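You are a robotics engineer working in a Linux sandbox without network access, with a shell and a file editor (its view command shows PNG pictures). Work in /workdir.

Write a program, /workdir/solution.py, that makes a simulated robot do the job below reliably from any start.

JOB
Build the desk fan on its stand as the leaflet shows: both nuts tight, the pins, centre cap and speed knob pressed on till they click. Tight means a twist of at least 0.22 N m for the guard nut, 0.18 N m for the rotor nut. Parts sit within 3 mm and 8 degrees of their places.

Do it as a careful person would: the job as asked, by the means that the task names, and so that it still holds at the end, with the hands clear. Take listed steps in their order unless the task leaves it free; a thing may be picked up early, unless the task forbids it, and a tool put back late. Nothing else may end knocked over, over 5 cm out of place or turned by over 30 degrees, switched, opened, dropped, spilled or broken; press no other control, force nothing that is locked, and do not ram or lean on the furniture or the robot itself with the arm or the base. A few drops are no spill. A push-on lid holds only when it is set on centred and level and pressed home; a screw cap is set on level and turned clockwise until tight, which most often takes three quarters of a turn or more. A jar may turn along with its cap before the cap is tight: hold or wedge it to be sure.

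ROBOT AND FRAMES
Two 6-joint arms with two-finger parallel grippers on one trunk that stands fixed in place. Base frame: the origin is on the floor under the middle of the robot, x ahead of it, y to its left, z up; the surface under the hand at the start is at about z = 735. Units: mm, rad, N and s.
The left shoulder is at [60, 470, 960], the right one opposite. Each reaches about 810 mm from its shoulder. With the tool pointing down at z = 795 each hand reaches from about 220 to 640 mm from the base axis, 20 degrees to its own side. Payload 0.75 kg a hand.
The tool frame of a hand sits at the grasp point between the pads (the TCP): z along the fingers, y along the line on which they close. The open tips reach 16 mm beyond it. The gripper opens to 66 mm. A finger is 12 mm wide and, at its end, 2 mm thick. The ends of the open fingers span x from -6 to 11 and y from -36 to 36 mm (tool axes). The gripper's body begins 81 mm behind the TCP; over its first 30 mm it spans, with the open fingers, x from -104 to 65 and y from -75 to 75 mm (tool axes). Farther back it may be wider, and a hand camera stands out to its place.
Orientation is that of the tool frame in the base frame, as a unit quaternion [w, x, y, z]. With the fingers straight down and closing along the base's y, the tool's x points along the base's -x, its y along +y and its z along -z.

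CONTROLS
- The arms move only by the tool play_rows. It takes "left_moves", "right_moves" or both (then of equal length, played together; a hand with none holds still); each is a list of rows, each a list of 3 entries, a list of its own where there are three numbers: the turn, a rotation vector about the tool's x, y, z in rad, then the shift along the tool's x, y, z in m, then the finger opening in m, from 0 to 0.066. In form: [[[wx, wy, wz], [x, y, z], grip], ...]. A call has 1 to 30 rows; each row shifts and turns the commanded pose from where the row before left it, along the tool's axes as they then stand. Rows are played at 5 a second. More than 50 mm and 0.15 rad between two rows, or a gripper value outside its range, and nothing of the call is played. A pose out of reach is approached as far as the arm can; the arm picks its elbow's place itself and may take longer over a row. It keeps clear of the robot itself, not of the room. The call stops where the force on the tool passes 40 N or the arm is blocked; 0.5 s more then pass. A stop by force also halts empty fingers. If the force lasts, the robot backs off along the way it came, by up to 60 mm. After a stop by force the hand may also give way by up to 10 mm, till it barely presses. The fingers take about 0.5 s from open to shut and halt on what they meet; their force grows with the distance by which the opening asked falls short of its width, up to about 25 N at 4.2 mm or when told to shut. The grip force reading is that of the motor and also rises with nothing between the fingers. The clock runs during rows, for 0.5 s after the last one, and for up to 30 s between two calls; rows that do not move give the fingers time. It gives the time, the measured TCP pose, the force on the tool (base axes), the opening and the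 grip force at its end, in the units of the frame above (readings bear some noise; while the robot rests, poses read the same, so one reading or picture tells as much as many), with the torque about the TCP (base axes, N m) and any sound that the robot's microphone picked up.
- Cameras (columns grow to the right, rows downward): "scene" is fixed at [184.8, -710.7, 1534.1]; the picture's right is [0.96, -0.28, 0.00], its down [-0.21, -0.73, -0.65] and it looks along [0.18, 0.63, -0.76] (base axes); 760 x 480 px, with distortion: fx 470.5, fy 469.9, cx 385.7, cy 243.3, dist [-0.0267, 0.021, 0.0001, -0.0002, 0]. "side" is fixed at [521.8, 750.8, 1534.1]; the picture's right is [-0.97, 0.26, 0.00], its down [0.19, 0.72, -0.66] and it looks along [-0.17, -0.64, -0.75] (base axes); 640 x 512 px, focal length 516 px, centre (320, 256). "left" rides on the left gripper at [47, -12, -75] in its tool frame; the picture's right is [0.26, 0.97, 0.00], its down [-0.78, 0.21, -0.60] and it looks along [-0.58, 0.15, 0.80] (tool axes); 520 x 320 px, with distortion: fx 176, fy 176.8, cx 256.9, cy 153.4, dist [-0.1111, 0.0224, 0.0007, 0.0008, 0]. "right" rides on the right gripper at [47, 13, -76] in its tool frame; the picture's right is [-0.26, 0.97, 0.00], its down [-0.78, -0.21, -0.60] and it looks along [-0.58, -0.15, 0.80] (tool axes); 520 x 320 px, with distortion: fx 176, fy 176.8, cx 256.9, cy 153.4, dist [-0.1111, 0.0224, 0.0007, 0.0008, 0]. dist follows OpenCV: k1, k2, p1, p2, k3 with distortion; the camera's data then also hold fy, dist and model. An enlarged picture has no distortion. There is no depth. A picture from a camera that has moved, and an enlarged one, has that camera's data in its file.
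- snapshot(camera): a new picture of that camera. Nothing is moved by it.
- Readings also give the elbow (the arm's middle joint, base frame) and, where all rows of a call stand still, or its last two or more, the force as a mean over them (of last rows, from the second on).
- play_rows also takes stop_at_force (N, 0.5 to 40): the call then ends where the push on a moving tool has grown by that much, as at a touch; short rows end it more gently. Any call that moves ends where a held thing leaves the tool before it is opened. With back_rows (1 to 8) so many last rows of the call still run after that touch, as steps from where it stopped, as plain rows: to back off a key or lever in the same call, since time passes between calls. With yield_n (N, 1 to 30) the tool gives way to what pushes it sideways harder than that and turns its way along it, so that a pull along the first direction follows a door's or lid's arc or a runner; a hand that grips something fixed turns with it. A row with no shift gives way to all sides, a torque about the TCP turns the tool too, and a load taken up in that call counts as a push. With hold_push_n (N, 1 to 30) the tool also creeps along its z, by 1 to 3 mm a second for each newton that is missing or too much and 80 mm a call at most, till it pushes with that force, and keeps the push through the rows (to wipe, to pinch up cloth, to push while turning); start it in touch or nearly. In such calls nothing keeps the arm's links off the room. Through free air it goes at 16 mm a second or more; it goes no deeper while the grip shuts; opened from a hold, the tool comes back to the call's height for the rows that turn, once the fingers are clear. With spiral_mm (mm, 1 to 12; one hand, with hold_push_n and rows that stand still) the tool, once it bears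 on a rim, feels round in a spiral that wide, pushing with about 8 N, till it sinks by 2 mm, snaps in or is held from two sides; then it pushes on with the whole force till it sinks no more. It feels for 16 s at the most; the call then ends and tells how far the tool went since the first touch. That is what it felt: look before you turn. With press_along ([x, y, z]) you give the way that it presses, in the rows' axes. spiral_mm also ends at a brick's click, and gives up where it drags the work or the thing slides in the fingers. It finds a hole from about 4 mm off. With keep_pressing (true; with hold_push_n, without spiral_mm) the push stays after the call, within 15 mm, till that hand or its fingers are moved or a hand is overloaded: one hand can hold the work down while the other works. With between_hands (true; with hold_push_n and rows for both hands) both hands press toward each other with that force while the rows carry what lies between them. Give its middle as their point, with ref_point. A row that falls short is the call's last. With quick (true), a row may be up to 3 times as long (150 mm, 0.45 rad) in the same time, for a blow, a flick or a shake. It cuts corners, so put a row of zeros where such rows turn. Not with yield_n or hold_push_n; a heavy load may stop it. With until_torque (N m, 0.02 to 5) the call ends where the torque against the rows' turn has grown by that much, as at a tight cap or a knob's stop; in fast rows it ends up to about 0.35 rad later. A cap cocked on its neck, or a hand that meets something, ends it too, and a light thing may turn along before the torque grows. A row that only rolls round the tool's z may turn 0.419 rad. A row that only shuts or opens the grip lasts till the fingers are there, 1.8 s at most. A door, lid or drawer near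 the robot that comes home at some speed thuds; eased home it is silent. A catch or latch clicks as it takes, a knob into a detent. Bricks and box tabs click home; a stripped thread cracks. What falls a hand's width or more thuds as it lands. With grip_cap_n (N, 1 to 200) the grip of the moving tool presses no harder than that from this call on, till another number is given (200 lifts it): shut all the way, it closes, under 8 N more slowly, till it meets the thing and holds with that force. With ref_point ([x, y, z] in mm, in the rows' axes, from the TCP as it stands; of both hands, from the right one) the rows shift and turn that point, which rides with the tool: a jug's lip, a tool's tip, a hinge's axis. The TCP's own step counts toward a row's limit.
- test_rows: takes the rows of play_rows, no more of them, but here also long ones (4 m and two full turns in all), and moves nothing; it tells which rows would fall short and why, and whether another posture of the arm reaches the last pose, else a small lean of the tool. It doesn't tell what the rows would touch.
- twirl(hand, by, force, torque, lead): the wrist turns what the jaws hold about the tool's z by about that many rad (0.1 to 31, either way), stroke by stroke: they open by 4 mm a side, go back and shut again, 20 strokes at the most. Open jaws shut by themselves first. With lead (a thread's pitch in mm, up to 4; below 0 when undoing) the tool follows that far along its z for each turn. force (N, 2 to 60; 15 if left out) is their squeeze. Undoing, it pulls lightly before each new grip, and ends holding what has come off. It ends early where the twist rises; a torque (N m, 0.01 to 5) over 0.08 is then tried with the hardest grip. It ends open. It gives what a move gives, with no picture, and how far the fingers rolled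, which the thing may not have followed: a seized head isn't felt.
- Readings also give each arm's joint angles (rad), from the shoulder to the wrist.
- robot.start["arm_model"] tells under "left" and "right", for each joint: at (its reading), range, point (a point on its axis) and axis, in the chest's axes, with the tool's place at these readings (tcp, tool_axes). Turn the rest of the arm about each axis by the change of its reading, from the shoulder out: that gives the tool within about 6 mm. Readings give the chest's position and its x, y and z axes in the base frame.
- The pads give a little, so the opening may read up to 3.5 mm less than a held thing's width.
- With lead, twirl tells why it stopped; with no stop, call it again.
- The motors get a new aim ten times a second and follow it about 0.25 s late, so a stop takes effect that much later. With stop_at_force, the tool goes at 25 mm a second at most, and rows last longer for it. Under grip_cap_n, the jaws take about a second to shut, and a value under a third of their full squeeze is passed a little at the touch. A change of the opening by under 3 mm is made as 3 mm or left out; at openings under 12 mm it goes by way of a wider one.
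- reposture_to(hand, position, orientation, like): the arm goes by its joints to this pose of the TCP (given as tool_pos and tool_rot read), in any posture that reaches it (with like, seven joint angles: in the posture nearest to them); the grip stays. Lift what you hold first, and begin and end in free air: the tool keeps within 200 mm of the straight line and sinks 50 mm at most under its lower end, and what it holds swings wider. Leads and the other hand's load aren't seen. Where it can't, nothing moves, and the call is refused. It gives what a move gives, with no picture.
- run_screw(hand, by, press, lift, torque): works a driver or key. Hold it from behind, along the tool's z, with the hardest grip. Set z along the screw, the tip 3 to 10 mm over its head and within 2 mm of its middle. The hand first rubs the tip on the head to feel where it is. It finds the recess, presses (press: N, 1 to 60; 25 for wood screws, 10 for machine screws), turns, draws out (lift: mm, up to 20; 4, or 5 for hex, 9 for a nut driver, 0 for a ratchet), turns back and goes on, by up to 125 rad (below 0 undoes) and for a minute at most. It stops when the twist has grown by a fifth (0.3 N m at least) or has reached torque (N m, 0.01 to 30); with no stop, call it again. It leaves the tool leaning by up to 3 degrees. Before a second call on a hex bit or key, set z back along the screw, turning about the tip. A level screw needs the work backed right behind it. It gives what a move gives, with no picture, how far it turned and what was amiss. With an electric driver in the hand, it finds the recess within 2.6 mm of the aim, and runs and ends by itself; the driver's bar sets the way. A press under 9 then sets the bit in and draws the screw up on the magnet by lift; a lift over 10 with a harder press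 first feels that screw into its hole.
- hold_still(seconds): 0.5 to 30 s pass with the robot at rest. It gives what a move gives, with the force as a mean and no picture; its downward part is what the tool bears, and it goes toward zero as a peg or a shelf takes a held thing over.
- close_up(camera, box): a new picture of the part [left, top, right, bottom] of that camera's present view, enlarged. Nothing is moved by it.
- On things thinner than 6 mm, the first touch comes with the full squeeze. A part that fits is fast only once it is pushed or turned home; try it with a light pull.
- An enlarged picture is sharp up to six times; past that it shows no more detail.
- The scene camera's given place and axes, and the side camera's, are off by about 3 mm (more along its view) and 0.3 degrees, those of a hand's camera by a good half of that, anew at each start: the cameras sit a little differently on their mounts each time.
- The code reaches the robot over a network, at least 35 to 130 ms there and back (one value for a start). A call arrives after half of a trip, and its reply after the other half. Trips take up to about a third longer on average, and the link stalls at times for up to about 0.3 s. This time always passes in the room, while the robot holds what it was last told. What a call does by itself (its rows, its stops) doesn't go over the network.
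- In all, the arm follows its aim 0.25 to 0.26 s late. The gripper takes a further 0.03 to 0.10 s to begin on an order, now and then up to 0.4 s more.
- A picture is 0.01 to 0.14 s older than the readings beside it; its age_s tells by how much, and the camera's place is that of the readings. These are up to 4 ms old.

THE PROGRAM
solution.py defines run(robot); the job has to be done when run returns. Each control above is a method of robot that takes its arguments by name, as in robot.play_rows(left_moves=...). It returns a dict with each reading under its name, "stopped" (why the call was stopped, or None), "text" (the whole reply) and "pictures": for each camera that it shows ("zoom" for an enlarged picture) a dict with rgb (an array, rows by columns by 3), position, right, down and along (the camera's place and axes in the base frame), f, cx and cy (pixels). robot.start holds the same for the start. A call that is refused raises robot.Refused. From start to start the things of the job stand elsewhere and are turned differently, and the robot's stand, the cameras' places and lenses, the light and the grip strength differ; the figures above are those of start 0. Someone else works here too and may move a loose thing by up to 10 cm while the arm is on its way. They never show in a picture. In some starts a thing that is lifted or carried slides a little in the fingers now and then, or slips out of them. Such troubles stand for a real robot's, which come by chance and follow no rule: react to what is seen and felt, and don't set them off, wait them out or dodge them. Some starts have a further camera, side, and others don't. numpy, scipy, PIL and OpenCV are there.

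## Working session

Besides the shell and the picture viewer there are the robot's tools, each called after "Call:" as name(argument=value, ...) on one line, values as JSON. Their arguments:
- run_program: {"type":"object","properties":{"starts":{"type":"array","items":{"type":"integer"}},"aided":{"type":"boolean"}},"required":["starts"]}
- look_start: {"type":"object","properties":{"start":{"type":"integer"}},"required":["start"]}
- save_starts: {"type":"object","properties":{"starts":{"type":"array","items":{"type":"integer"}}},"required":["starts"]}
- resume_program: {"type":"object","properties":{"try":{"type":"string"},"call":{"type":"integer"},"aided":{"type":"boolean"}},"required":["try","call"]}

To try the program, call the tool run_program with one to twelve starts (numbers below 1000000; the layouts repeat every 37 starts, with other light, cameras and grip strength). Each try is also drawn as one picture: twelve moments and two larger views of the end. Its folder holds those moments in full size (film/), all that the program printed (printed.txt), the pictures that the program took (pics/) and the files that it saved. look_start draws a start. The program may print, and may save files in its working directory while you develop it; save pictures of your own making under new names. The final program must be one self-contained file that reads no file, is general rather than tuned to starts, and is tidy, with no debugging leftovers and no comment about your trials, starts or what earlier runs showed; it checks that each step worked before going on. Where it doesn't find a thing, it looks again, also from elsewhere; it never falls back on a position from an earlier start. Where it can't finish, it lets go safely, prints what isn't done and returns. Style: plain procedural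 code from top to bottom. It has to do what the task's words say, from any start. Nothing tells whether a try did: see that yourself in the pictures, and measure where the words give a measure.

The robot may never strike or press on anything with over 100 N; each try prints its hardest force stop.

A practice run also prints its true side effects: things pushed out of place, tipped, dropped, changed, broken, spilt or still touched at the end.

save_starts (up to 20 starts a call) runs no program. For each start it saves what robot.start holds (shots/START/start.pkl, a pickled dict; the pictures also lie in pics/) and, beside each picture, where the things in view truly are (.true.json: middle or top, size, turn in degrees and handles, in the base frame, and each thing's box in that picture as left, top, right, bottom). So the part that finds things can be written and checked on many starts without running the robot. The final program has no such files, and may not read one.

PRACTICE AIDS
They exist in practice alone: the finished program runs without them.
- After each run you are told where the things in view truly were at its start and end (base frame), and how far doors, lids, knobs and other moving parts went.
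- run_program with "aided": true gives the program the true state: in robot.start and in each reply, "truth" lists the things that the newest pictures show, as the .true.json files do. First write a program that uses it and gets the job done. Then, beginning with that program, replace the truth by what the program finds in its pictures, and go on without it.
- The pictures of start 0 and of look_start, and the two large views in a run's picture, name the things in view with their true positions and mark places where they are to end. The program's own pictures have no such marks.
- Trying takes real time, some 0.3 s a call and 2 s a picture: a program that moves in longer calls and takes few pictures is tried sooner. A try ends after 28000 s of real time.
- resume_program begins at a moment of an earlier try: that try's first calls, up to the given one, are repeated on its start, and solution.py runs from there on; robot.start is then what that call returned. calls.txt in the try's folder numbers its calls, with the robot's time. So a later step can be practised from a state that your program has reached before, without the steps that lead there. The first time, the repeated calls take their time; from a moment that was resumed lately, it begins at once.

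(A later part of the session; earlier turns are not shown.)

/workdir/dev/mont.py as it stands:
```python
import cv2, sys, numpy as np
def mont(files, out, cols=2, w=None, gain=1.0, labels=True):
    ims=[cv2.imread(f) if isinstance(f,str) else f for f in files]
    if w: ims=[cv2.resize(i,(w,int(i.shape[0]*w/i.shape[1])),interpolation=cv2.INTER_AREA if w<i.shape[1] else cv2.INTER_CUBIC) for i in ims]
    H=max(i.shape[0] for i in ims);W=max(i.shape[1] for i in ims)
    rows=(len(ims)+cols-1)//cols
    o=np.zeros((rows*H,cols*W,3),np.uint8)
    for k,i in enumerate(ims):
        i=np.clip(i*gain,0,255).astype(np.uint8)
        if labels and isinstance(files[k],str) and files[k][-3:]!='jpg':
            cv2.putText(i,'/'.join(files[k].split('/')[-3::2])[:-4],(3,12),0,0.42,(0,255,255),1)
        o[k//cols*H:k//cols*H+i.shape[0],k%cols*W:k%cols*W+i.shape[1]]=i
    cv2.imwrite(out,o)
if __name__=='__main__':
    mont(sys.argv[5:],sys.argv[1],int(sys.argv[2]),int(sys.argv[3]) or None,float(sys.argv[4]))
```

View /workdir/view/a.png

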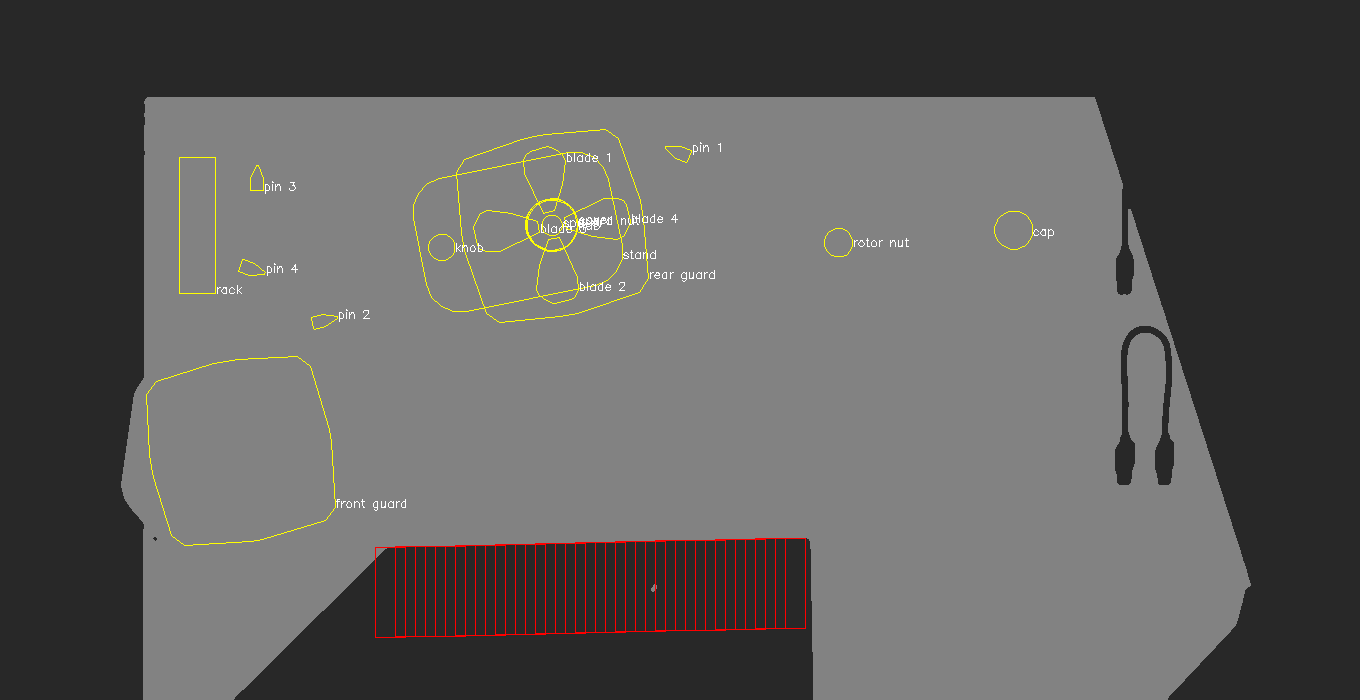

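```bash
cd /workdir; for s in 4 5 6; do RUN=043 dev/S $s "===== rotor nut" 12;  RUN=043 dev/S $s "===== guard nut" 12; done | cut -c1-200; cat dev/ed.py; cat dev/x.sh; cat dev/src/25_parts.py
```

```text
===== rotor nut
PLAN rotor nut left cost 1.06 True [391. 129. 889.] tilt [0. 0.]
grip rotor nut 26.9 [-0.51  0.1   0.52]
lined up True rotor nut rel [  0.04  -0.3  168.36] [   0.4    0.2 -105.1]
pushed rotor nut rel [  0.05   0.47 160.87] [   0.1    0.1 -105.3]
load rotor nut rel [  0.05   0.04 160.79] [   0.     0.1 -105.6] [0.07 6.99 0.06]
stroke 7.0 2.84 26.9
NUT rotor nut rel [  0.01  -0.08 160.48] [-0.1 -0.1  0. ] stand rel [391.32 129.55 735.23] [-0.1 -0.1 74.8] regrip [-0.3   0.58  0.19] 26.2
stroke 6.7 2.84 26.2
NUT rotor nut rel [  0.04   0.02 159.33] [0.1 0.  0. ] stand rel [391.63 129.71 735.23] [-0.1 -0.1 74.9] regrip [ 0.05 -0.53  0.16] 26.2
stroke 5.5 2.83 26.2
NUT rotor nut rel [  0.05  -0.05 158.24] [-0. -0. -0.] stand rel [392.16 129.95 735.23] [-0.1 -0.1 74.8] regrip [-0.41  0.87  0.83] 26.5
===== guard nut
PLAN guard nut left cost 0.01 True [396. 122. 833.] tilt [0. 0.]
grip guard nut 49.0 [-1.12  0.06  0.4 ]
lined up True guard nut rel [ -0.03   0.47 111.38] [  0.2   0.3 -74.9]
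pushed guard nut rel [ -0.35  -0.33 106.1 ] [ -0.1   0.1 -75.1]
load guard nut rel [ -0.17  -0.09 106.34] [  0.    0.  -75.2] [0.19 8.04 0.06]
stroke 8.0 2.84 49.0
NUT guard nut rel [ -0.13  -0.13 105.83] [-0.1  0.1  0. ] stand rel [397.32 120.92 735.19] [-0.1 -0.1 78.7] regrip [-0.34  0.83  0.29] 47.3
stroke 7.5 2.84 46.2
NUT guard nut rel [ -0.02  -0.1  104.55] [-0.1  0.1 -0. ] stand rel [397.24 121.13 735.19] [-0.1 -0.1 78.6] regrip [ 0.69 -0.49  1.24] 45.6
stroke 6.3 2.84 45.2
NUT guard nut rel [  0.11  -0.1  103.27] [-0.1  0.1  0. ] stand rel [395.94 122.59 735.19] [-0.1 -0.1 78. ] regrip [-0.35  0.83  1.19] 47.3
===== rotor nut
PLAN rotor nut left cost 0.02 True [328.  27. 889.] tilt [0. 0.]
grip rotor nut 26.7 [-0.81 -0.35 -0.25]
lined up False rotor nut rel [ -1.17   0.75 172.09] [  0.4  -0.4 150.1]
pushed rotor nut rel [ -0.19  -0.46 160.62] [  0.1  -0.  149.9]
load rotor nut rel [ -0.15   0.05 160.75] [  0.1  -0.2 150. ] [0.16 6.95 0.16]
stroke 7.0 2.84 26.6
NUT rotor nut rel [  0.04  -0.03 160.63] [ 0. -0.  0.] stand rel [328.44  25.91 735.02] [ -0.1  -0.1 174.6] regrip [-0.48  0.13  0.8 ] 26.9
stroke 6.8 2.84 26.9
NUT rotor nut rel [ -0.02   0.   159.55] [-0.  0.  0.] stand rel [327.72  26.11 735.02] [ -0.1  -0.1 174.3] regrip [-0.5  -0.32 -0.57] 26.4
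stroke 5.8 2.84 26.3
NUT rotor nut rel [  0.01  -0.02 158.4 ] [ 0. -0. -0.] stand rel [327.6   26.17 735.02] [ -0.1  -0.1 174.3] regrip [-0.33  0.06  1.88] 25.7
===== guard nut
PLAN guard nut left cost 0.06 True [341.  22. 833.] tilt [0. 0.]
grip guard nut 45.1 [ 0.74 -0.    0.05]
lined up True guard nut rel [  0.43  -0.25 112.1 ] [  -0.2   -0.4 -179.8]
pushed guard nut rel [ -0.04   0.35 106.52] [ -0.4  -0.1 179.6]
load guard nut rel [  0.12   0.02 106.64] [ -0.2  -0.2 179.7] [0.12 8.34 0.19]
stroke 8.3 2.85 45.1
NUT guard nut rel [  0.05   0.01 105.94] [ 0.1 -0.   0. ] stand rel [340.87  22.17 735.05] [   0.1    0.1 -177.3] regrip [-0.4   0.    1.26] 47.5
stroke 7.6 2.84 45.4
NUT guard nut rel [ -0.01   0.05 104.73] [ 0.2  0.1 -0. ] stand rel [340.48  22.62 735.05] [   0.1    0.1 -177.6] regrip [-0.11  0.34  1.29] 47.2
stroke 6.4 2.83 45.4
NUT guard nut rel [  0.01   0.03 103.57] [ 0.1 -0.   0. ] stand rel [340.28  22.47 735.05] [   0.1    0.1 -178.2] regrip [-0.34 -0.25 -1.04] 47.7
===== rotor nut
PLAN rotor nut left cost 0.93 True [403.  55. 889.] tilt [0. 0.]
grip rotor nut 26.0 [-0.62  0.53  0.21]
lined up False rotor nut rel [  0.43   0.75 168.69] [ -0.3   0.1 134.8]
pushed rotor nut rel [  0.65  -0.04 160.99] [ -0.1  -0.2 134.8]
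load rotor nut rel [  0.01   0.09 160.92] [ -0.1  -0.3 135. ] [0.09 7.12 0.27]
stroke 7.1 2.85 25.6
NUT rotor nut rel [ -0.03   0.04 160.69] [0. 0. 0.] stand rel [402.51  55.11 735.16] [ -0.1   0.  170.4] regrip [-0.07  0.11  0.94] 26.0
stroke 6.9 2.84 25.6
NUT rotor nut rel [ -0.04   0.01 159.45] [-0.   0.1 -0. ] stand rel [402.64  55.17 735.16] [ -0.1   0.  170.4] regrip [-1.01  1.67 -0.46] 26.8
stroke 5.7 2.83 26.8
NUT rotor nut rel [ -0.03   0.09 158.34] [ 0. -0.  0.] stand rel [402.91  54.86 735.17] [ -0.1   0.  170.4] regrip [ 0.17 -0.44 -0.07] 26.8
===== guard nut
PLAN guard nut left cost 3.21 True [409.  50. 833.] tilt [0. 0.]
grip guard nut 46.0 [-0.12  0.29 -0.4 ]
lined up False guard nut rel [ -1.49   1.59 114.18] [  0.4  -0.5 120.2]
pushed guard nut rel [ -0.15  -0.64 106.81] [  0.1   0.1 120. ]
load guard nut rel [ -0.02  -0.15 106.74] [ -0.1   0.1 120. ] [0.15 8.44 0.09]
stroke 8.4 2.84 45.6
NUT guard nut rel [ -0.02   0.03 106.11] [0.1 0.  0. ] stand rel [408.97  50.51 735.14] [ -0.    0.  175.3] regrip [-0.26  0.48 -0.21] 47.6
stroke 7.8 2.84 46.0
NUT guard nut rel [ -0.04  -0.01 104.77] [0.1 0.1 0. ] stand rel [408.13  50.96 735.15] [ -0.    0.  174.8] regrip [-1.11  0.95 -0.76] 48.4
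stroke 6.5 2.84 46.4
NUT guard nut rel [ -0.04   0.04 103.51] [0.1 0.1 0. ] stand rel [406.73  51.46 735.15] [ -0.    0.  173.6] regrip [-0.49 -0.38  0.55] 48.8
def sub(f,a,b,n=1):
    import glob
    p,=glob.glob('/workdir/dev/src/'+f+'*.py');t=open(p).read();assert t.count(a)==n,(f,t.count(a),a);open(p,'w').write(t.replace(a,b))
def fun(f,name,new):
    import glob,re
    p,=glob.glob('/workdir/dev/src/'+f+'*.py');t=open(p).read()
    m=re.search(r'^def '+name+r'\(.*?(?=^\S|\Z)',t[t.index('def '+name+'('):][1:].join(['d','']),re.S|re.M)
    i=t.index('\ndef '+name+'(')+1;m=re.search(r'\n\n\n|\n*\Z',t[i:]);j=i+m.start()
    open(p,'w').write(t[:i]+new.strip('\n')+t[j:] if new.strip() else t[:i]+t[j+3:])
cd /workdir/dev; cat exp/base.py "$@" > exp/cur.py; python build.py exp/cur.py
# ---------------------------------------------------------------- the parts (mm; z is the fan's axis, 0 at the foot)

def stand_shape():
    stand, vent, post = new_shape(), new_shape(), new_shape()
    arc = circle(34.1, 0, 16)
    corners = ((33.6, 30.6), (-33.6, 30.6), (-33.6, -100.6), (33.6, -100.6))
    foot = np.array([arc[(4 * k + i) % 16] + (x, y, 0) for k, (x, y) in enumerate(corners) for i in range(5)])
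    add_block(stand, foot, (0, 0, 17.2), (0.5, 0, 1))
    add_disc(stand, 60, 93.7, 37.85, rims=(0, 1))
    add_block(stand, rectangle(-17.7, 17.7, -17.7, 17.7, 94.4), (0, 0, 3.3), (2, 2, 2))
    add_disc(stand, 97.7, 109.5, 16, rims=(0, 1), weight=2)
    add_disc(stand, 109.5, 118.7, 5.95, rims=(0, 0), weight=2)
    add_block(stand, rectangle(-4.2, 4.2, -4.2, 4.2, 118.7), (0, 0, 17.7), (1, 2, 1))
    add_disc(stand, 136.4, 166, 3.95, rims=(0, 0), weight=2)
    add_loop(stand, circle(3, 167, 24), 2)
    add_disc(stand, 19.2, 28.2, 2.95, y=-112.1, weight=3)
    add_loop(vent, rectangle(-1.55, 1.55, 71.5, 84.5, 38.2)[:, [2, 0, 1]])
    add_block(post, rectangle(40.7, 50.8, -13, 13, 19.2), (0, 0, 49.6), (0, 0.4, 0.4))
    add_loop(post, circle(9.3, 51.6, 24)[:, [2, 0, 1]] + (0, 0, 54.5))
    return joined((stand, np.eye(4)), (repeated(vent, 18, 10 * DEG), np.eye(4)), (repeated(post, 2), np.eye(4)))


def guard_shape(centre, wire, lug_foot, lug_top):
    """The centre piece with 24 wires, each bent once, and four lugs."""
    spoke, lug = new_shape(), new_shape()
    for a, b in zip(wire, wire[1:]):
        add_tube(spoke, (a[0], 0, a[1]), (b[0], 0, b[1]), 1.06, weight=0.3)
    add_block(lug, rectangle(91, 109.55, -8.1, 8.1, lug_foot), (0, 0, lug_top - lug_foot - 1), (0, 0, 0))
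    foot, top = (rectangle(91, 109.55, -8.1, 8.1, z) for z in (lug_foot, lug_top))
    add_edges(lug, np.r_[foot[:3], top[:3], foot[1:3]], np.r_[foot[1:], top[1:], top[1:3]], 3)
    for half, z in ((3.8, lug_top), (2.82, lug_top - 1)):
        add_loop(lug, rectangle(100 - half, 100 + half, -half, half, z), 2)
    return joined((centre, np.eye(4)), (repeated(spoke, 24, 7.5 * DEG), np.eye(4)),
                  (repeated(lug, 4, PI / 4), np.eye(4)))


def rear_guard_shape():
    shape = new_shape()
    add_disc(shape, 30.5, 44.5, 91.05, 86.9)
    add_tube(shape, (0, 0, 0), (0, 0, 3.5), 36.05, bore=23)
    add_loop(shape, circle(36.05, 3.5))
    add_loop(shape, rectangle(-18.5, 18.5, -18.5, 18.5, 3.5), 3)
    return guard_shape(shape, ((36, 2.55), (77.8, 9.55), (88.4, 30.5)), 36.5, 44.5)


def front_guard_shape():
    shape = new_shape()
    add_disc(shape, 5, 17, 91.05, 86.9)
    add_disc(shape, 0.2, 5, 86, 83.4, rims=(0.5, 0), weight=0.5)
    add_loop(shape, circle(83.4, 5, 96), 0.5)
    add_disc(shape, 44.7, 60.5, 21.9, rims=(0.5, 1), weight=2)
    add_disc(shape, 60.5, 66.7, 4.85, weight=2)
    return guard_shape(shape, ((21.9, 47.9), (75.6, 38.2), (88.4, 17)), 5, 11)


def round_shape(r, height, bore=0.0, shoulder=1.0):
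    shape = new_shape()
    add_disc(shape, 0, height, r, bore, rims=(1, shoulder))
    return shape


def turned_shape(*profile):
    """A convex body of revolution from rings (radius, height, weight); a ring of weight 0 shows only in the outline."""
    shape = new_shape()
    shape["body"] = np.concatenate([circle(r, z) for r, z, _ in profile])
    for r, z, weight in profile:
        add_loop(shape, circle(r, z), weight)
    for (r0, z0, _), (r1, z1, _) in zip(profile, profile[1:]):
        add_tube(shape, (0, 0, z0), (0, 0, z1), r0, r1, weight=0)
    return shape


def cover_shape():
    shape = round_shape(26.05, 15)
    add_loop(shape, circle(4.4, 15, 24), 2)
    return shape


def hub_shape():
    shape, slot = round_shape(26.05, 18, shoulder=0), new_shape()
    add_loop(shape, rectangle(-4.35, 4.35, -4.35, 4.35, 18), 2)
    half = np.array([[13.5, 6, 18], [20.5, 6, 18], [20.5, 2.4, 18], [25.95, 2.4, 18], [25.95, 2.4, 3.9]])
    line = np.r_[half[::-1] * (1, -1, 1), half]
    add_loop(slot, line, 1.5)
    rim = circle(26.05, 18, 68)[1:17]
    add_edges(slot, rim[:-1], rim[1:], 1.5)
    return joined((shape, np.eye(4)), (repeated(slot, 4), np.eye(4)))


def blade_shape():
    """The root stands at the origin and the paddle points along x."""
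    shape, paddle = new_shape(), new_shape()
    add_block(shape, rectangle(-3.2, 3.2, -5.55, 5.55, 0), (0, 0, 25.9), (2, 2, 2))
    add_block(shape, rectangle(3.2, 27.7, -1.77, 1.77, 0), (0, 0, 12.8), (0.5, 0.5, 1))
    outline = [(19.1, -17.5), (20.9, -19.9), (43.6, -27.4), (50.8, -25.8), (56.5, -19.7), (60.9, -12.4), (59.6, 6.8),
               (57.2, 11.9), (52.1, 15.5), (39.1, 17.4), (20.5, 7.3), (19.1, 5.2)]
    add_block(paddle, np.c_[outline, np.full(12, -0.56)], (0, 0, 1.12), (1, 0, 1))
    return joined((shape, np.eye(4)), (paddle, frame((0, 0, 11.1), rot((21.4 * DEG, 0, 0)))))


def pin_shape():
    """The origin is under the head and the shank points down."""
    shape = round_shape(6.45, 11.6)
    add_disc(shape, -11, 0, 2.15, rims=(0, 0))
    add_tube(shape, (0, 0, -13.5), (0, 0, -11), 0.95, 2.15)
    add_loop(shape, circle(0.95, -13.5, 12))
    return shape


def rack_shape():
    shape = new_shape()
    add_block(shape, rectangle(-68, 68, -17.9, 17.9, 0), (0, 0, 18.5), (1e-3, 0, 0.5))
    shape["body"] = shape["edges"][:, :3]
    for x in (-51, -17, 17, 51):
        add_loop(shape, circle(2.8, 18.5, 16, x), 3)
    return shape


SHAPES = {
    "stand": stand_shape(), "knob": turned_shape((13.1, 0, 0), (13.1, 13, 0), (12.6, 14.4, 0), (11.2, 15, 0)),
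    "rear guard": rear_guard_shape(), "guard nut": round_shape(25.05, 12, 16.45), "spacer": round_shape(10, 10, 6.45),
    "hub": hub_shape(), "blade": blade_shape(), "cover": cover_shape(),
    "rotor nut": turned_shape((14.05, 0, 0), (14.05, 15.5, 0.3), (8, 19.7, 0), (2, 21, 0)),
    "front guard": front_guard_shape(), "pin": pin_shape(), "rack": rack_shape(),
    "cap": turned_shape((19, 0, 0), (19, 7.5, 0), (17.5, 10.3, 0.5))}
ROUND = ("knob", "guard nut", "spacer", "cover", "rotor nut", "pin", "cap")
CLICKING = ("knob", "pin", "cap")
TIGHT = {"guard nut": 0.22, "rotor nut": 0.18}  # N m
```

```bash
cd /workdir && for s in 12 165 202; do echo "#### $s"; grep -n -B12 -A14 "TROUBLE" runs/043_start$s/log.txt | cut -c1-230; done
```

```text
#### 12
46-  37.2 c56   seed knob [288. 247. 750.] 1.0 21
47-  37.2 c56   seed spacer [337. 166. 742.] 1.0 32
48-  37.2 c56   seed pin [ 436. -417.  741.] 0.71 19
49-  37.2 c56   seed pin [ 365. -130.  741.] 0.78 20
50-  37.2 c56   seed pin [ 375. -299.  741.] 1.0 21
51-  37.2 c66   seed rack [ 325. -381.  753.] 1.0 155
52-  37.2 c66   seed pin [ 230. -366.  741.] 0.91 23
53-  37.2 c76 CHECKPOINT survey real 114
54-  37.2 c76 SITE [495.21   7.38] 73 -> [380. -60.] 105 cost [25.04   inf 24.79] [1.09]
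55-  37.2 c76 ASIDE blade 3 right cost 2.27 [ 305. -244.  735.]
56-  52.9 c78   see 027 right blade 3 m0.12 n290 s9 BAD [ 3.7 -4.4 -0.7] [-0.  -0.  19.7]
57-  52.9 c79 SEARCH blade 3 right 0.06827690786821831 143.74011537017762 [-15.97  27.5   -0.23   0.    -0.     0.81]
58:  52.9 c79 TROUBLE the blade 3 is not where it was
59-  62.6 c86   see 028 scene stand m0.88 n760 s0  [ 0.7  0.9 -1.1] [ 0.1 -0.   0.1]
60-  62.6 c87   see 029 side stand m0.90 n773 s3  [-0.1  0.1  0.8] [ 0.  -0.  -0.2]
61-  62.6 c88   see 030 scene rear guard m0.93 n733 s0  [ 0.3  0.3 -0.6] [-0.  -0.   0.1]
62-  62.6 c89   see 031 scene front guard m0.87 n661 s0  [ 0.7  0.5 -1.3] [-0. -0.  0.]
63-  62.6 c90   see 032 scene cover m0.98 n136 s0  [ 0.4  1.2 -1.1] [ 0.  -0.   0.9]
64-  62.6 c91   see 033 scene blade 1 m0.95 n197 s0  [ 0.3  0.5 -0.5] [ 0.  -0.   0.2]
65-  62.6 c92   see 034 scene blade 2 m0.96 n189 s0  [-0.  0. -0.] [-0.1  0.1 -0.2]
66-  62.6 c93   see 035 scene blade 4 m0.93 n246 s0  [ 0.3  0.1 -0.3] [-0.   0.  -0.1]
67-  62.6 c94   see 036 scene cap m0.97 n71 s0  [-0.5 -0.7  1. ] [ 0.1 -0.  -0.1]
68-  62.6 c95   see 037 scene hub m0.96 n288 s0  [ 0.4  1.  -0.9] [ 0. -0.  0.]
69-  62.6 c96   see 038 scene guard nut m0.96 n179 s0  [ 0.7  1.2 -1.6] [-0.  -0.   0.1]
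70-  62.6 c97   see 039 scene rotor nut m0.98 n61 s0  [ 0.3  0.8 -1.1] [-0.1 -0.  -0.1]
71-  62.6 c98   see 040 scene knob m1.00 n43 s0  [ 0.2  0.5 -0.5] [-0.   0.  -0.5]
72-  62.6 c99   see 041 scene spacer m1.00 n72 s0  [ 0.7  1.5 -1.9] [-0.1 -0.2  0.2]
--
1186-1350.6 c1507   see 870 side front guard m0.85 n627 s0  [0.1 0.1 0.2] [ 0. -0.  0.]
1187-1350.6 c1508   see 871 left front guard m0.62 n262 s0  [-0.4  0.1 -0.4] [ 0.1  0.  -0. ]
1188-1350.6 c1509   see 872 left pin 3 m0.87 n55 s2  [-0.2 -0.3 -6. ] [ 1.   0.7 -0.6]
1189-1350.6 c1510   see 873 scene pin 3 m0.91 n24 s1 BAD [ 0.7  1.5 -1.1] [-0.4  0.5  0.3]
1190-1350.6 c1511   see 874 side pin 3 m0.98 n49 s2  [-4.  -4.3 -7.4] [ 0.2 -0.6 -1. ]
1191-1350.6 c1511 DONE pin 3 rel [-72.77  69.04 144.87] [  0.9  -0.5 -28.6] [ 0.31 -0.39  0.94] [True, False, True]
1192-1350.6 c1511 CHECKPOINT pin 3 real 2775
1193-1350.6 c1511 ===== pin 4
1194-1350.6 c1511 PLAN pin 4 right cost 10.36 False [ 324. -164.  741.] tilt [18. 18.]
1195-1367.5 c1514   see 875 right pin 4 m0.92 n79 s1  [-0.4  0.9  0.1] [-1.8 -0.3 -0.2]
1196-1369.0 c1516   see 876 right pin 4 m0.89 n79 s0  [0.  0.2 0.1] [ 0.3  0.8 -0.1]
1197-1371.4 c1518   < play_rows stopped in row 1 (right hand): the force on the tool passed its limit at 41 N (the readings are from after the stop); the commanded pose is now the measured one []
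1198:1371.4 c1518 TROUBLE the right arm was stopped: stopped in row 1 (right hand): the force on the tool passed its limit at 41 N (the readings are from after the stop); the commanded pose is now the measured one
1199-1380.0 c1525   see 877 scene stand m0.85 n250 s0  [ 0.1  0.2 -0.2] [-0. -0.  0.]
1200-1380.0 c1526   see 878 side stand m0.74 n288 s1  [-0.4 -0.6 -1.2] [-0.1  0.  -0.1]
1201-1380.0 c1527   see 879 scene front guard m0.78 n635 s0  [-0.3 -0.5  0.6] [-0. -0. -0.]
1202-1380.0 c1528   see 880 side front guard m0.85 n631 s0  [0.1 0.2 0.2] [ 0. -0.  0.]
1203-1380.0 c1529   see 881 scene cap m0.98 n71 s0  [-0.6 -1.1  1.2] [ 0.  -0.   0.3]
1204-1380.0 c1530   see 882 scene pin 4 m0.00 n0 s0 BAD [0. 0. 0.] [0. 0. 0.]
1205-1380.0 c1531   see 883 side pin 4 m0.81 n43 s1  [-1.8 -5.2 -4.5] [ 0.4  0.3 -0. ]
1206-1380.0 c1531 GONE []
1207-1380.0 c1531 PLAN pin 4 right cost 11.48 False [ 300. -164.  741.] tilt [28. 28.]
1208-1400.3 c1533   see 884 right pin 4 m0.89 n100 s5  [-0.7  0.9  2. ] [-6.4 -6.3 -0.4]
1209-1401.8 c1535   see 885 right pin 4 m0.90 n100 s3  [0.2 0.1 1.5] [-2.9 -3.6  0.2]
1210-1407.1 c1540 grip pin 4 24.4 [ 1.   -0.55  0.6 ]
1211-1408.7 c1542   see 886 right pin 4 m0.89 n98 s1  [-0.8 -0.9 -1.2] [-1.4  0.9  1. ]
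1212-1411.6 c1544   see 887 right pin 4 m0.91 n121 s0  [ 0.   0.  -0.1] [ 0.2 -0.3  0.1]
#### 165
1001-1298.6 c1326   see 739 side front guard m0.82 n647 s6  [-0.2 -0.5  0.2] [ 0.  -0.1 -0. ]
1002-1298.6 c1327   see 740 right front guard m0.85 n188 s1  [-0.6 -0.5 -0.4] [0.  0.1 0.1]
1003-1298.6 c1328   see 741 right pin 1 m0.90 n53 s1  [-0.1  0.2 -6.2] [-0.1 -0.1 -1.8]
1004-1298.6 c1329   see 742 scene pin 1 m1.00 n21 s1 BAD [ 0.5  2.9 -1.5] [-0.6  0.1  0.2]
1005-1298.6 c1330   see 743 side pin 1 m0.94 n32 s1  [-1.1  1.2 -0.3] [-0.2 -0.4  0.5]
1006-1298.6 c1330 DONE pin 1 rel [-70.09  70.24 145.32] [ -0.3   0.8 -59.4] [ 0.33 -0.23  0.6 ] [True, False, True]
1007-1298.6 c1330 CHECKPOINT pin 1 real 2327
1008-1298.6 c1330 ===== pin 2
1009-1298.6 c1330 PLAN pin 2 right cost 11.57 False [ 301. -264.  741.] tilt [18. 18.]
1010-1329.7 c1332   see 744 right pin 2 m0.90 n97 s4  [-0.1  1.5  2.9] [-1.7  5.2 -0.5]
1011-1331.4 c1334   see 745 right pin 2 m0.92 n87 s1  [-0.1 -0.   0.5] [ 2.3 -4.9 -0.4]
1012-1334.8 c1337   < play_rows stopped in row 1 (right hand): the force on the tool passed its limit at 50 N (the readings are from after the stop); the commanded pose is now the measured one []
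1013:1334.8 c1337 TROUBLE the right arm was stopped: stopped in row 1 (right hand): the force on the tool passed its limit at 50 N (the readings are from after the stop); the commanded pose is now the measured one
1014-1344.6 c1344   see 746 scene stand m0.90 n288 s1  [ 1.4  3.7 -3.2] [ 0.1 -0.1 -0.1]
1015-1344.6 c1345   see 747 side stand m0.82 n289 s1  [-0.   0.   0.1] [ 0.1 -0.1  0. ]
1016-1344.6 c1346   see 748 scene front guard m0.79 n648 s7  [-0.9 -1.8  1.1] [0. 0. 0.]
1017-1344.6 c1347   see 749 side front guard m0.84 n645 s4  [-0.1 -0.7  0.3] [-0.  -0.1 -0. ]
1018-1344.6 c1348   see 750 scene cap m1.00 n53 s0  [-0.2 -0.5  0.3] [ 0.1 -0.   0.1]
1019-1344.6 c1349   see 751 scene pin 2 m0.85 n46 s1  [ 1.   3.2 -5.3] [-0.7 -0.1  0.1]
1020-1344.6 c1350   see 752 scene pin 3 m0.91 n47 s1  [ 1.   4.4 -5.7] [-1.4 -0.4 -2.4]
1021-1344.6 c1351   see 753 scene pin 4 m0.87 n45 s0  [ 0.9  0.9 -1. ] [ 0.1  0.1 -2.9]
1022-1344.6 c1351 GONE []
1023-1344.6 c1351 PLAN pin 2 right cost 12.22 False [ 326. -240.  741.] tilt [14. 14.]
1024-1373.5 c1353   see 754 right pin 2 m0.88 n77 s2  [-0.1  1.2 -1.2] [ 0.1 -2.3 -0.1]
1025-1375.2 c1355   see 755 right pin 2 m0.91 n79 s2  [-0.2  0.4 -1. ] [-1.8  0.4 -0.1]
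1026-1380.0 c1359 grip pin 2 11.5 [-2.05 -1.12 -0.23]
1027-1381.7 c1361   see 756 right pin 2 m0.79 n75 s2  [2.2 1.1 0.6] [-1.7  0.3  0.5]
#### 202
1113-1313.3 c1453   see 835 side front guard m0.84 n640 s5  [0.3 0.2 0.1] [0. 0. 0.]
1114-1313.3 c1454   see 836 left front guard m0.75 n210 s0  [-0.1 -0.  -0. ] [0.  0.  0.1]
1115-1313.3 c1455   see 837 left pin 3 m0.92 n54 s2  [ 0.1 -0.2 -6.5] [1.2 1.  0.5]
1116-1313.3 c1456   see 838 scene pin 3 m0.00 n0 s0 BAD [0. 0. 0.] [0. 0. 0.]
1117-1313.3 c1457   see 839 side pin 3 m0.90 n42 s2  [ 1.1 -2.7 -0.7] [-0.3 -0.3 -3.5]
1118-1313.3 c1457 DONE pin 3 rel [-71.1  -70.03 144.9 ] [-0.   0.7 13.2] [ 0.43 -0.47  0.62] [True, False, True]
1119-1313.3 c1457 CHECKPOINT pin 3 real 2547
1120-1313.3 c1457 ===== pin 4
1121-1313.3 c1457 PLAN pin 4 right cost 13.05 False [ 325. -164.  741.] tilt [18. 18.]
1122-1339.1 c1460   see 840 right pin 4 m0.94 n97 s2  [-0.2  0.7  2.3] [-2.4  4.3  0.8]
1123-1340.8 c1462   see 841 right pin 4 m0.94 n99 s2  [-0.4 -0.1  1.8] [-2.1  3.4  0. ]
1124-1343.3 c1464   < play_rows stopped in row 1 (right hand): the force on the tool passed its limit at 40 N (the readings are from after the stop); the commanded pose is now the measured one []
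1125:1343.3 c1464 TROUBLE the right arm was stopped: stopped in row 1 (right hand): the force on the tool passed its limit at 40 N (the readings are from after the stop); the commanded pose is now the measured one
1126-1352.4 c1471   see 842 scene stand m0.81 n257 s0  [-0.2  0.  -0.9] [ 0.   0.  -0.2]
1127-1352.4 c1472   see 843 side stand m0.84 n278 s1  [-0.5  1.1  1. ] [-0.1  0.1  0. ]
1128-1352.4 c1473   see 844 scene front guard m0.87 n628 s14  [0.7 0.1 0.2] [-0.  -0.   0.2]
1129-1352.4 c1474   see 845 side front guard m0.80 n623 s4  [0.2 0.3 0.2] [0. 0. 0.]
1130-1352.4 c1475   see 846 scene cap m0.95 n108 s0  [-0.7 -0.7  2.1] [ 0.1 -0.1  0.1]
1131-1352.4 c1476   see 847 scene pin 4 m0.85 n60 s1  [ 1.3 -1.9 -5. ] [-0.5 -0.5 -0.1]
1132-1352.4 c1476 GONE []
1133-1352.4 c1476 PLAN pin 4 right cost 12.98 False [ 325. -164.  741.] tilt [14. 13.]
1134-1375.2 c1478   see 848 right pin 4 m0.97 n77 s2  [-0.5  0.8 -1.1] [-1.4  0.  -0.1]
1135-1377.0 c1480   see 849 right pin 4 m0.94 n78 s2  [-0.6  0.3 -0.7] [-1.2  0.2 -0. ]
1136-1380.6 c1483 grip pin 4 11.5 [-1.34 -1.1  -0.76]
1137-1382.2 c1485   see 850 right pin 4 m0.86 n74 s1  [1.5 1.  0.3] [-0.9 -0.7  0.7]
1138-1384.6 c1487   see 851 right pin 4 m0.97 n79 s1  [-0.3  0.3 -0.9] [-1.3  0.4  0.1]
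1139-1389.3 c1491   see 852 right pin 4 m0.99 n78 s2  [ 0.2  1.9 -0.8] [-1.4 -1.2  0.3]
```

```bash
cd /workdir && cat dev/exp/base.py; cat dev/src/40_kinematics.py; cat dev/V dev/S
```

```text
import gzip, pickle, traceback, os, time
np.set_printoptions(precision=2,suppress=True,linewidth=200)
DEV=SimpleNamespace(n=0,log=open('log.txt','w'),data=[],t=0.0,calls=0,hand=None,real=time.time())
def say(*a):
    print('%6.1f c%d'%(DEV.t,DEV.calls),*a,file=DEV.log,flush=True)
def drawn(view, items, screen=None, text=None):
    im=view['rgb'][:,:,::-1].astype(np.float32);im=np.ascontiguousarray(np.clip(im*np.clip(110/im.mean(),1,2.5),0,255).astype(np.uint8))
    for k,(shape,X) in enumerate(items):
        m=sample(shape,X,view,screen,5.0,900)
        if not len(m['w']): continue
        uv,n,J=imaged(m,X,view);off,cl=nearest_edges(view,uv,n,2.5)
        for p,ok in zip(uv,(cl>0.5)&(abs(off)<1.3)):
            cv2.circle(im,tuple(int(v) for v in np.round(p*16)),12,(0,255,0) if ok else (0,0,255),-1,cv2.LINE_AA,4)
    if text: cv2.putText(im,text,(3,14),0,0.5,(0,255,255),1)
    return im
def seen(name,view,shape,found,screen,good,X):
    DEV.n+=1;g=gap(X,found['pose'])
    txt='%03d %s %s m%.2f n%d s%.0f %s'%(DEV.n,view['camera'],name,found['match'],found['count'],found['surprise'],'' if good else 'BAD')
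    say('  see',txt,g[:3].round(1),(g[3:]/DEG).round(1))
    cv2.imwrite('v%03d.jpg'%DEV.n,drawn(view,[(shape,found['pose'])],screen,txt),[1,85])
    if view['camera'] in HANDS: DEV.data.append(dict(n=DEV.n,name=name,cam=view['camera'],q=ARMS[view['camera']]['q'].copy(),rel=inv(view['pose'])@found['pose'],R=view['pose'][:3,:3],info=found['info'],good=good,parent=NODES[name]['parent'],match=found['match']))
def photo(camera,p,size=30,text=''):
    v=zoom(camera,np.array([p],float),size)
    if v is not None:
        DEV.n+=1;cv2.imwrite('v%03d.jpg'%DEV.n,drawn(v,[],None,'%03d %s'%(DEV.n,text)),[1,85]);say('  photo',DEV.n,camera,text)
class Spy:
    def __init__(s,r): s.r=r;s.start=r.start;s.Refused=r.Refused
    def __getattr__(s,k):
        def f(**kw):
            r=getattr(s.r,k)(**kw);DEV.calls+=1
            if 'time' in r:
                DEV.t=r['time']
                extra=[l for l in r['text'].split('\n') if not l.startswith(('stop','time:','left_','right_','chest','left joints allow','right joints allow'))]
                if extra or r.get('stopped'): say('  <',k,r.get('stopped'),extra)
            return r
        return f
KIND={'fan stand':'stand','brass spacer':'spacer','rotor hub':'hub','fan blade':'blade','hub cover':'cover','guard pin':'pin'}
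def true_pose(t):
    k=KIND.get(t['name'],t['name']);X=upright(*t['centre'][:2],735,t['yaw']*DEG)
    if k=='stand': X=X@upright(0,35)
    if k=='blade': X=X@upright(-29,0)
    if k=='pin': X=X@frame((0,0,6.45),rot((0,PI/2,0)))
    return k,X
def from_truth(truth):
    n={}
    for t in truth:
        k,X=true_pose(t);n[k]=n.get(k,0)+1
        add_node(k+(' %d'%n[k] if k in('blade','pin') else ''),None,X,spread((2,2,0.1),(0.05,0.05,0.01 if k in ROUND and k!='pin' else 3)),kind=k)
job_run=run
def main(robot): job_run(robot)
def run(robot):
    try: main(Spy(robot))
    except Exception: print(traceback.format_exc().strip().split("\n")[-1][:150]);say(traceback.format_exc())
    say('end; real',round(time.time()-DEV.real))
    pickle.dump((DEV.data,NODES,JOB.cov,ARMS,CAMERAS and {k:{a:b for a,b in v.items() if a in('pose','f','dist','centre','size')} for k,v in CAMERAS.items()}),open('state.pkl','wb'))
def checkpoint(tag):
    cams={k:{a:b for a,b in v.items() if a in('pose','f','dist','centre','size')} for k,v in CAMERAS.items()}
    job={k:v for k,v in vars(JOB).items() if k!='robot'}
    with gzip.open('ck_%s.pkl.gz'%tag.replace(' ','_'),'wb') as f: pickle.dump((NODES,ARMS,cams,job,DEV.calls,DEV.t),f)
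    say('CHECKPOINT',tag,'real',round(time.time()-DEV.real))
def restore(robot,path):
    n,a,c,job,DEV.calls,DEV.t=pickle.load(gzip.open(path));NODES.update(n);ARMS.update(a);CAMERAS.update(c);vars(JOB).update(job);JOB.robot=robot
def azimuth(hand,p): return np.arctan2(*(np.array(p)-SHOULDER[hand])[1::-1])
def state(h,tag=''):
    a=ARMS[h];say(tag,'tip',apply(where(h),TIP).round(1),'w',a['width'],'F',a['force'],'pre',gap(tool_at(h,a['q']),tool_at(h,a['aim']-SAG))[:3].round(1))
def rel(name,other='stand'):
    g=inv(where(other))@where(name);return '%s rel %s %s'%(name,g[:3,3],(rotvec(g)/DEG).round(1))
# ---------------------------------------------------------------- the arms' geometry

HANDS = ("left", "right")
SIDE = {"left": 1, "right": -1}
SHOULDER = {hand: np.array([60.0, 470.0 * SIDE[hand], 960.0]) for hand in HANDS}
UPPER_ARM, ELBOW_SET, FOREARM, WRIST_TO_TCP = 305.94, np.arctan2(60, 300), 300.0, 200.0
TIP = np.array([3.0, 0.0, 15.0])  # where the fingers pinch, in the tool's frame
NAIL = np.array([7.0, 0.0, 16.0])  # the corner of the shut fingertips
LOWEST = np.array([-3.02, -1.78, 0.28, -3.02, 0.23, -3.02])
HIGHEST = np.array([3.02, 1.19, 3.02, 3.02, 2.12, 3.02])
SAG = np.array([0, -11, 3, 0, -2.5, 0]) / 1000  # a joint's aim less its reading, in the middle of its play
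STIFFNESS = np.array([70, 250, 300, 20, 100, 5])  # N m / rad


def play_at(q):
    """How far each joint's aim may stray before friction lets it move; the shoulder's grows with its load."""
    reach = UPPER_ARM * np.sin(q[1] + ELBOW_SET) + FOREARM * np.sin(q[1] + q[2])
    return np.array([2, 1.7 + 0.026 * abs(reach), 6.4, 3, 3.6, 1.8]) / 1000


def linkage(hand, q):
    """The tool's pose, and a point on each joint's axis with the axis' direction."""
    s = -SIDE[hand]
    base = about_z(s * q[0])
    fore = base @ about_y(q[1] + q[2])
    rolled = fore @ about_z(s * q[3])
    R = rolled @ about_y(q[4]) @ about_z(s * q[5])
    elbow = SHOULDER[hand] + UPPER_ARM * (base @ about_y(q[1] + ELBOW_SET))[:, 2]
    wrist = elbow + FOREARM * fore[:, 2]
    points = np.array([SHOULDER[hand], SHOULDER[hand], elbow, wrist, wrist, wrist])
    axes = np.array([s * base[:, 2], base[:, 1], base[:, 1], s * fore[:, 2], rolled[:, 1], s * R[:, 2]])
    return frame(wrist + WRIST_TO_TCP * R[:, 2], R), points, axes


def tool_at(hand, q):
    return linkage(hand, q)[0]


def jacobian(hand, q, point=None):
    """How each joint nudges a pose at point (the TCP if left out) that rides with the tool."""
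    T, points, axes = linkage(hand, q)
    return np.r_[np.cross(axes, (T[:3, 3] if point is None else point) - points).T, axes.T]


def joints_for(hand, T):
    """The joint angles that put the tool at T, or at each of many poses; NaN where the arm is too short."""
    s = -SIDE[hand]
    x, y, z = np.moveaxis(T[..., :3, 3] - WRIST_TO_TCP * T[..., :3, 2] - SHOULDER[hand], -1, 0)
    cos = (x * x + y * y + z * z - UPPER_ARM ** 2 - FOREARM ** 2) / (2 * UPPER_ARM * FOREARM)
    bend, turn = np.arccos(np.where(abs(cos) <= 1, cos, np.nan)), np.arctan2(y, x)
    lean = np.arctan2(np.hypot(x, y), z) - np.arctan2(FOREARM * np.sin(bend), UPPER_ARM + FOREARM * cos)
    pitch = lean + bend
    along = np.stack([np.sin(pitch) * np.cos(turn), np.sin(pitch) * np.sin(turn), np.cos(pitch)], -1)
    across = np.stack([-np.sin(turn), np.cos(turn), 0 * turn], -1)
    M = np.stack([np.cross(across, along), across, along], -2) @ T[..., :3, :3]
    return np.stack([s * turn, lean - ELBOW_SET, bend + ELBOW_SET, s * np.arctan2(M[..., 1, 2], M[..., 0, 2]),
                     np.arccos(np.clip(M[..., 2, 2], -1, 1)), s * np.arctan2(M[..., 2, 1], -M[..., 2, 0])], -1)


def pointing(p, yaw=0.0, tilt=0.0):
    """A tool pose with the fingers down; at yaw 0 they close along y, and tilt swings them toward +x."""
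    return frame(p, about_z(yaw) @ about_y(PI - tilt))


def read_pose(reply, hand):
    w, x, y, z = reply[hand + "_tool_rot"]
    return frame(reply[hand + "_tool_pos"], Rotation.from_quat([x, y, z, w]).as_matrix())


def read_joints(reply, hand):
    return np.delete(np.array(reply[hand + "_joint angles"], float), 2)


def row_between(A, B, opening):
    step = inv(A) @ B
    return [rotvec(step).tolist(), (step[:3, 3] / 1000).tolist(), float(np.clip(opening, 0, 66)) / 1000]


def finger_corners(opening, side):
    sections = ((16, -1.2, 8.4, -0.2, 2), (-20, -13.4, 15.8, 2.9, 16), (-42, -27, 26, 4.5, 24), (-81, -27, 26, 5, 24))
    return np.array([(x, side * (opening / 2 + y), z) for z, x0, x1, y0, y1 in sections
                     for x in (x0, x1) for y in (y0, y1)])


def finger_shape(opening):
    """The fingers as their own camera sees them: two solids, and the outline of their tips."""
    shape = new_shape()
    for side in (-1, 1):
        planes = np.unique(ConvexHull(finger_corners(opening, side)).equations.round(6), axis=0)
        shape["blocks"].append(planes * [1, 1, 1, -1])
        line = np.array([(15.76, 15.7, -20), (8.38, 0.22, 16.16), (-1.13, -0.3, 14.73), (-15.07, 3.44, -25)])
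        line = (line + (0, opening / 2, 0)) * (1, side, 1)
        add_edges(shape, line[:-1], line[1:])
    return shape


#!/bin/bash
# V start cols width n...  montage of v pictures of the newest run
d=$(/workdir/dev/L $1 $RUN); c=$2; w=$3; shift 3; f=""; for n in "$@"; do f="$f $d/v$(printf %03d $((10#$n))).jpg"; done
python /workdir/dev/mont.py /workdir/view/a.png $c $w 1.0 $f
#!/bin/bash
# S start from n: compact log
W=170 /workdir/dev/G $1 "${2:-SITE}" 3000 | sed 's/^ *[0-9.]* c[0-9]* //' | paste -sd' ' | sed 's/ \(=====\|PLAN\|ASIDE\|grip\|lined\|pushed\|bear\|spiral\|load\|DONE\|TROUBLE\|GONE\|  <\|NUT\|stroke\|  more\|twist\|down\)/\n\1/g' | cut -c1-190 | head -${3:-70}
```

```bash
cd /workdir && python dev/mont.py view/a.png 3 520 1.0 runs/043_start12/v875.jpg runs/043_start12/v876.jpg runs/043_start12/v885.jpg runs/043_start202/v840.jpg runs/043_start202/v841.jpg runs/043_start202/v849.jpg runs/043_start165/v744.jpg runs/043_start165/v745.jpg runs/043_start165/v755.jpg; sed -n 1460,1470p runs/043_start202/calls.txt | cut -c1-400; ls runs/043_start202 | grep -v "^v" | head -40; ls runs/043_start202/pics | wc -l
```

```text
1460 1339.2 s close_up
1461 1340.8 s play_rows
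1462 1340.9 s close_up
1463 1342.2 s play_rows
1464 1343.3 s play_rows
1465 1344.3 s play_rows
1466 1345.7 s play_rows
1467 1346.6 s play_rows
1468 1348.4 s play_rows
1469 1349.8 s play_rows
1470 1352.4 s play_rows
calls.txt
ck_blade_1.pkl.gz
ck_blade_2.pkl.gz
ck_blade_3.pkl.gz
ck_blade_4.pkl.gz
ck_cap.pkl.gz
ck_cover.pkl.gz
ck_front_guard.pkl.gz
ck_guard_nut.pkl.gz
ck_hub.pkl.gz
ck_knob.pkl.gz
ck_pin_1.pkl.gz
ck_pin_2.pkl.gz
ck_pin_3.pkl.gz
ck_pin_4.pkl.gz
ck_rear_guard.pkl.gz
ck_rotor_nut.pkl.gz
ck_spacer.pkl.gz
ck_stand.pkl.gz
ck_survey.pkl.gz
film
film.png
log.txt
pics
printed.txt
solution.py
state.pkl
1948
```

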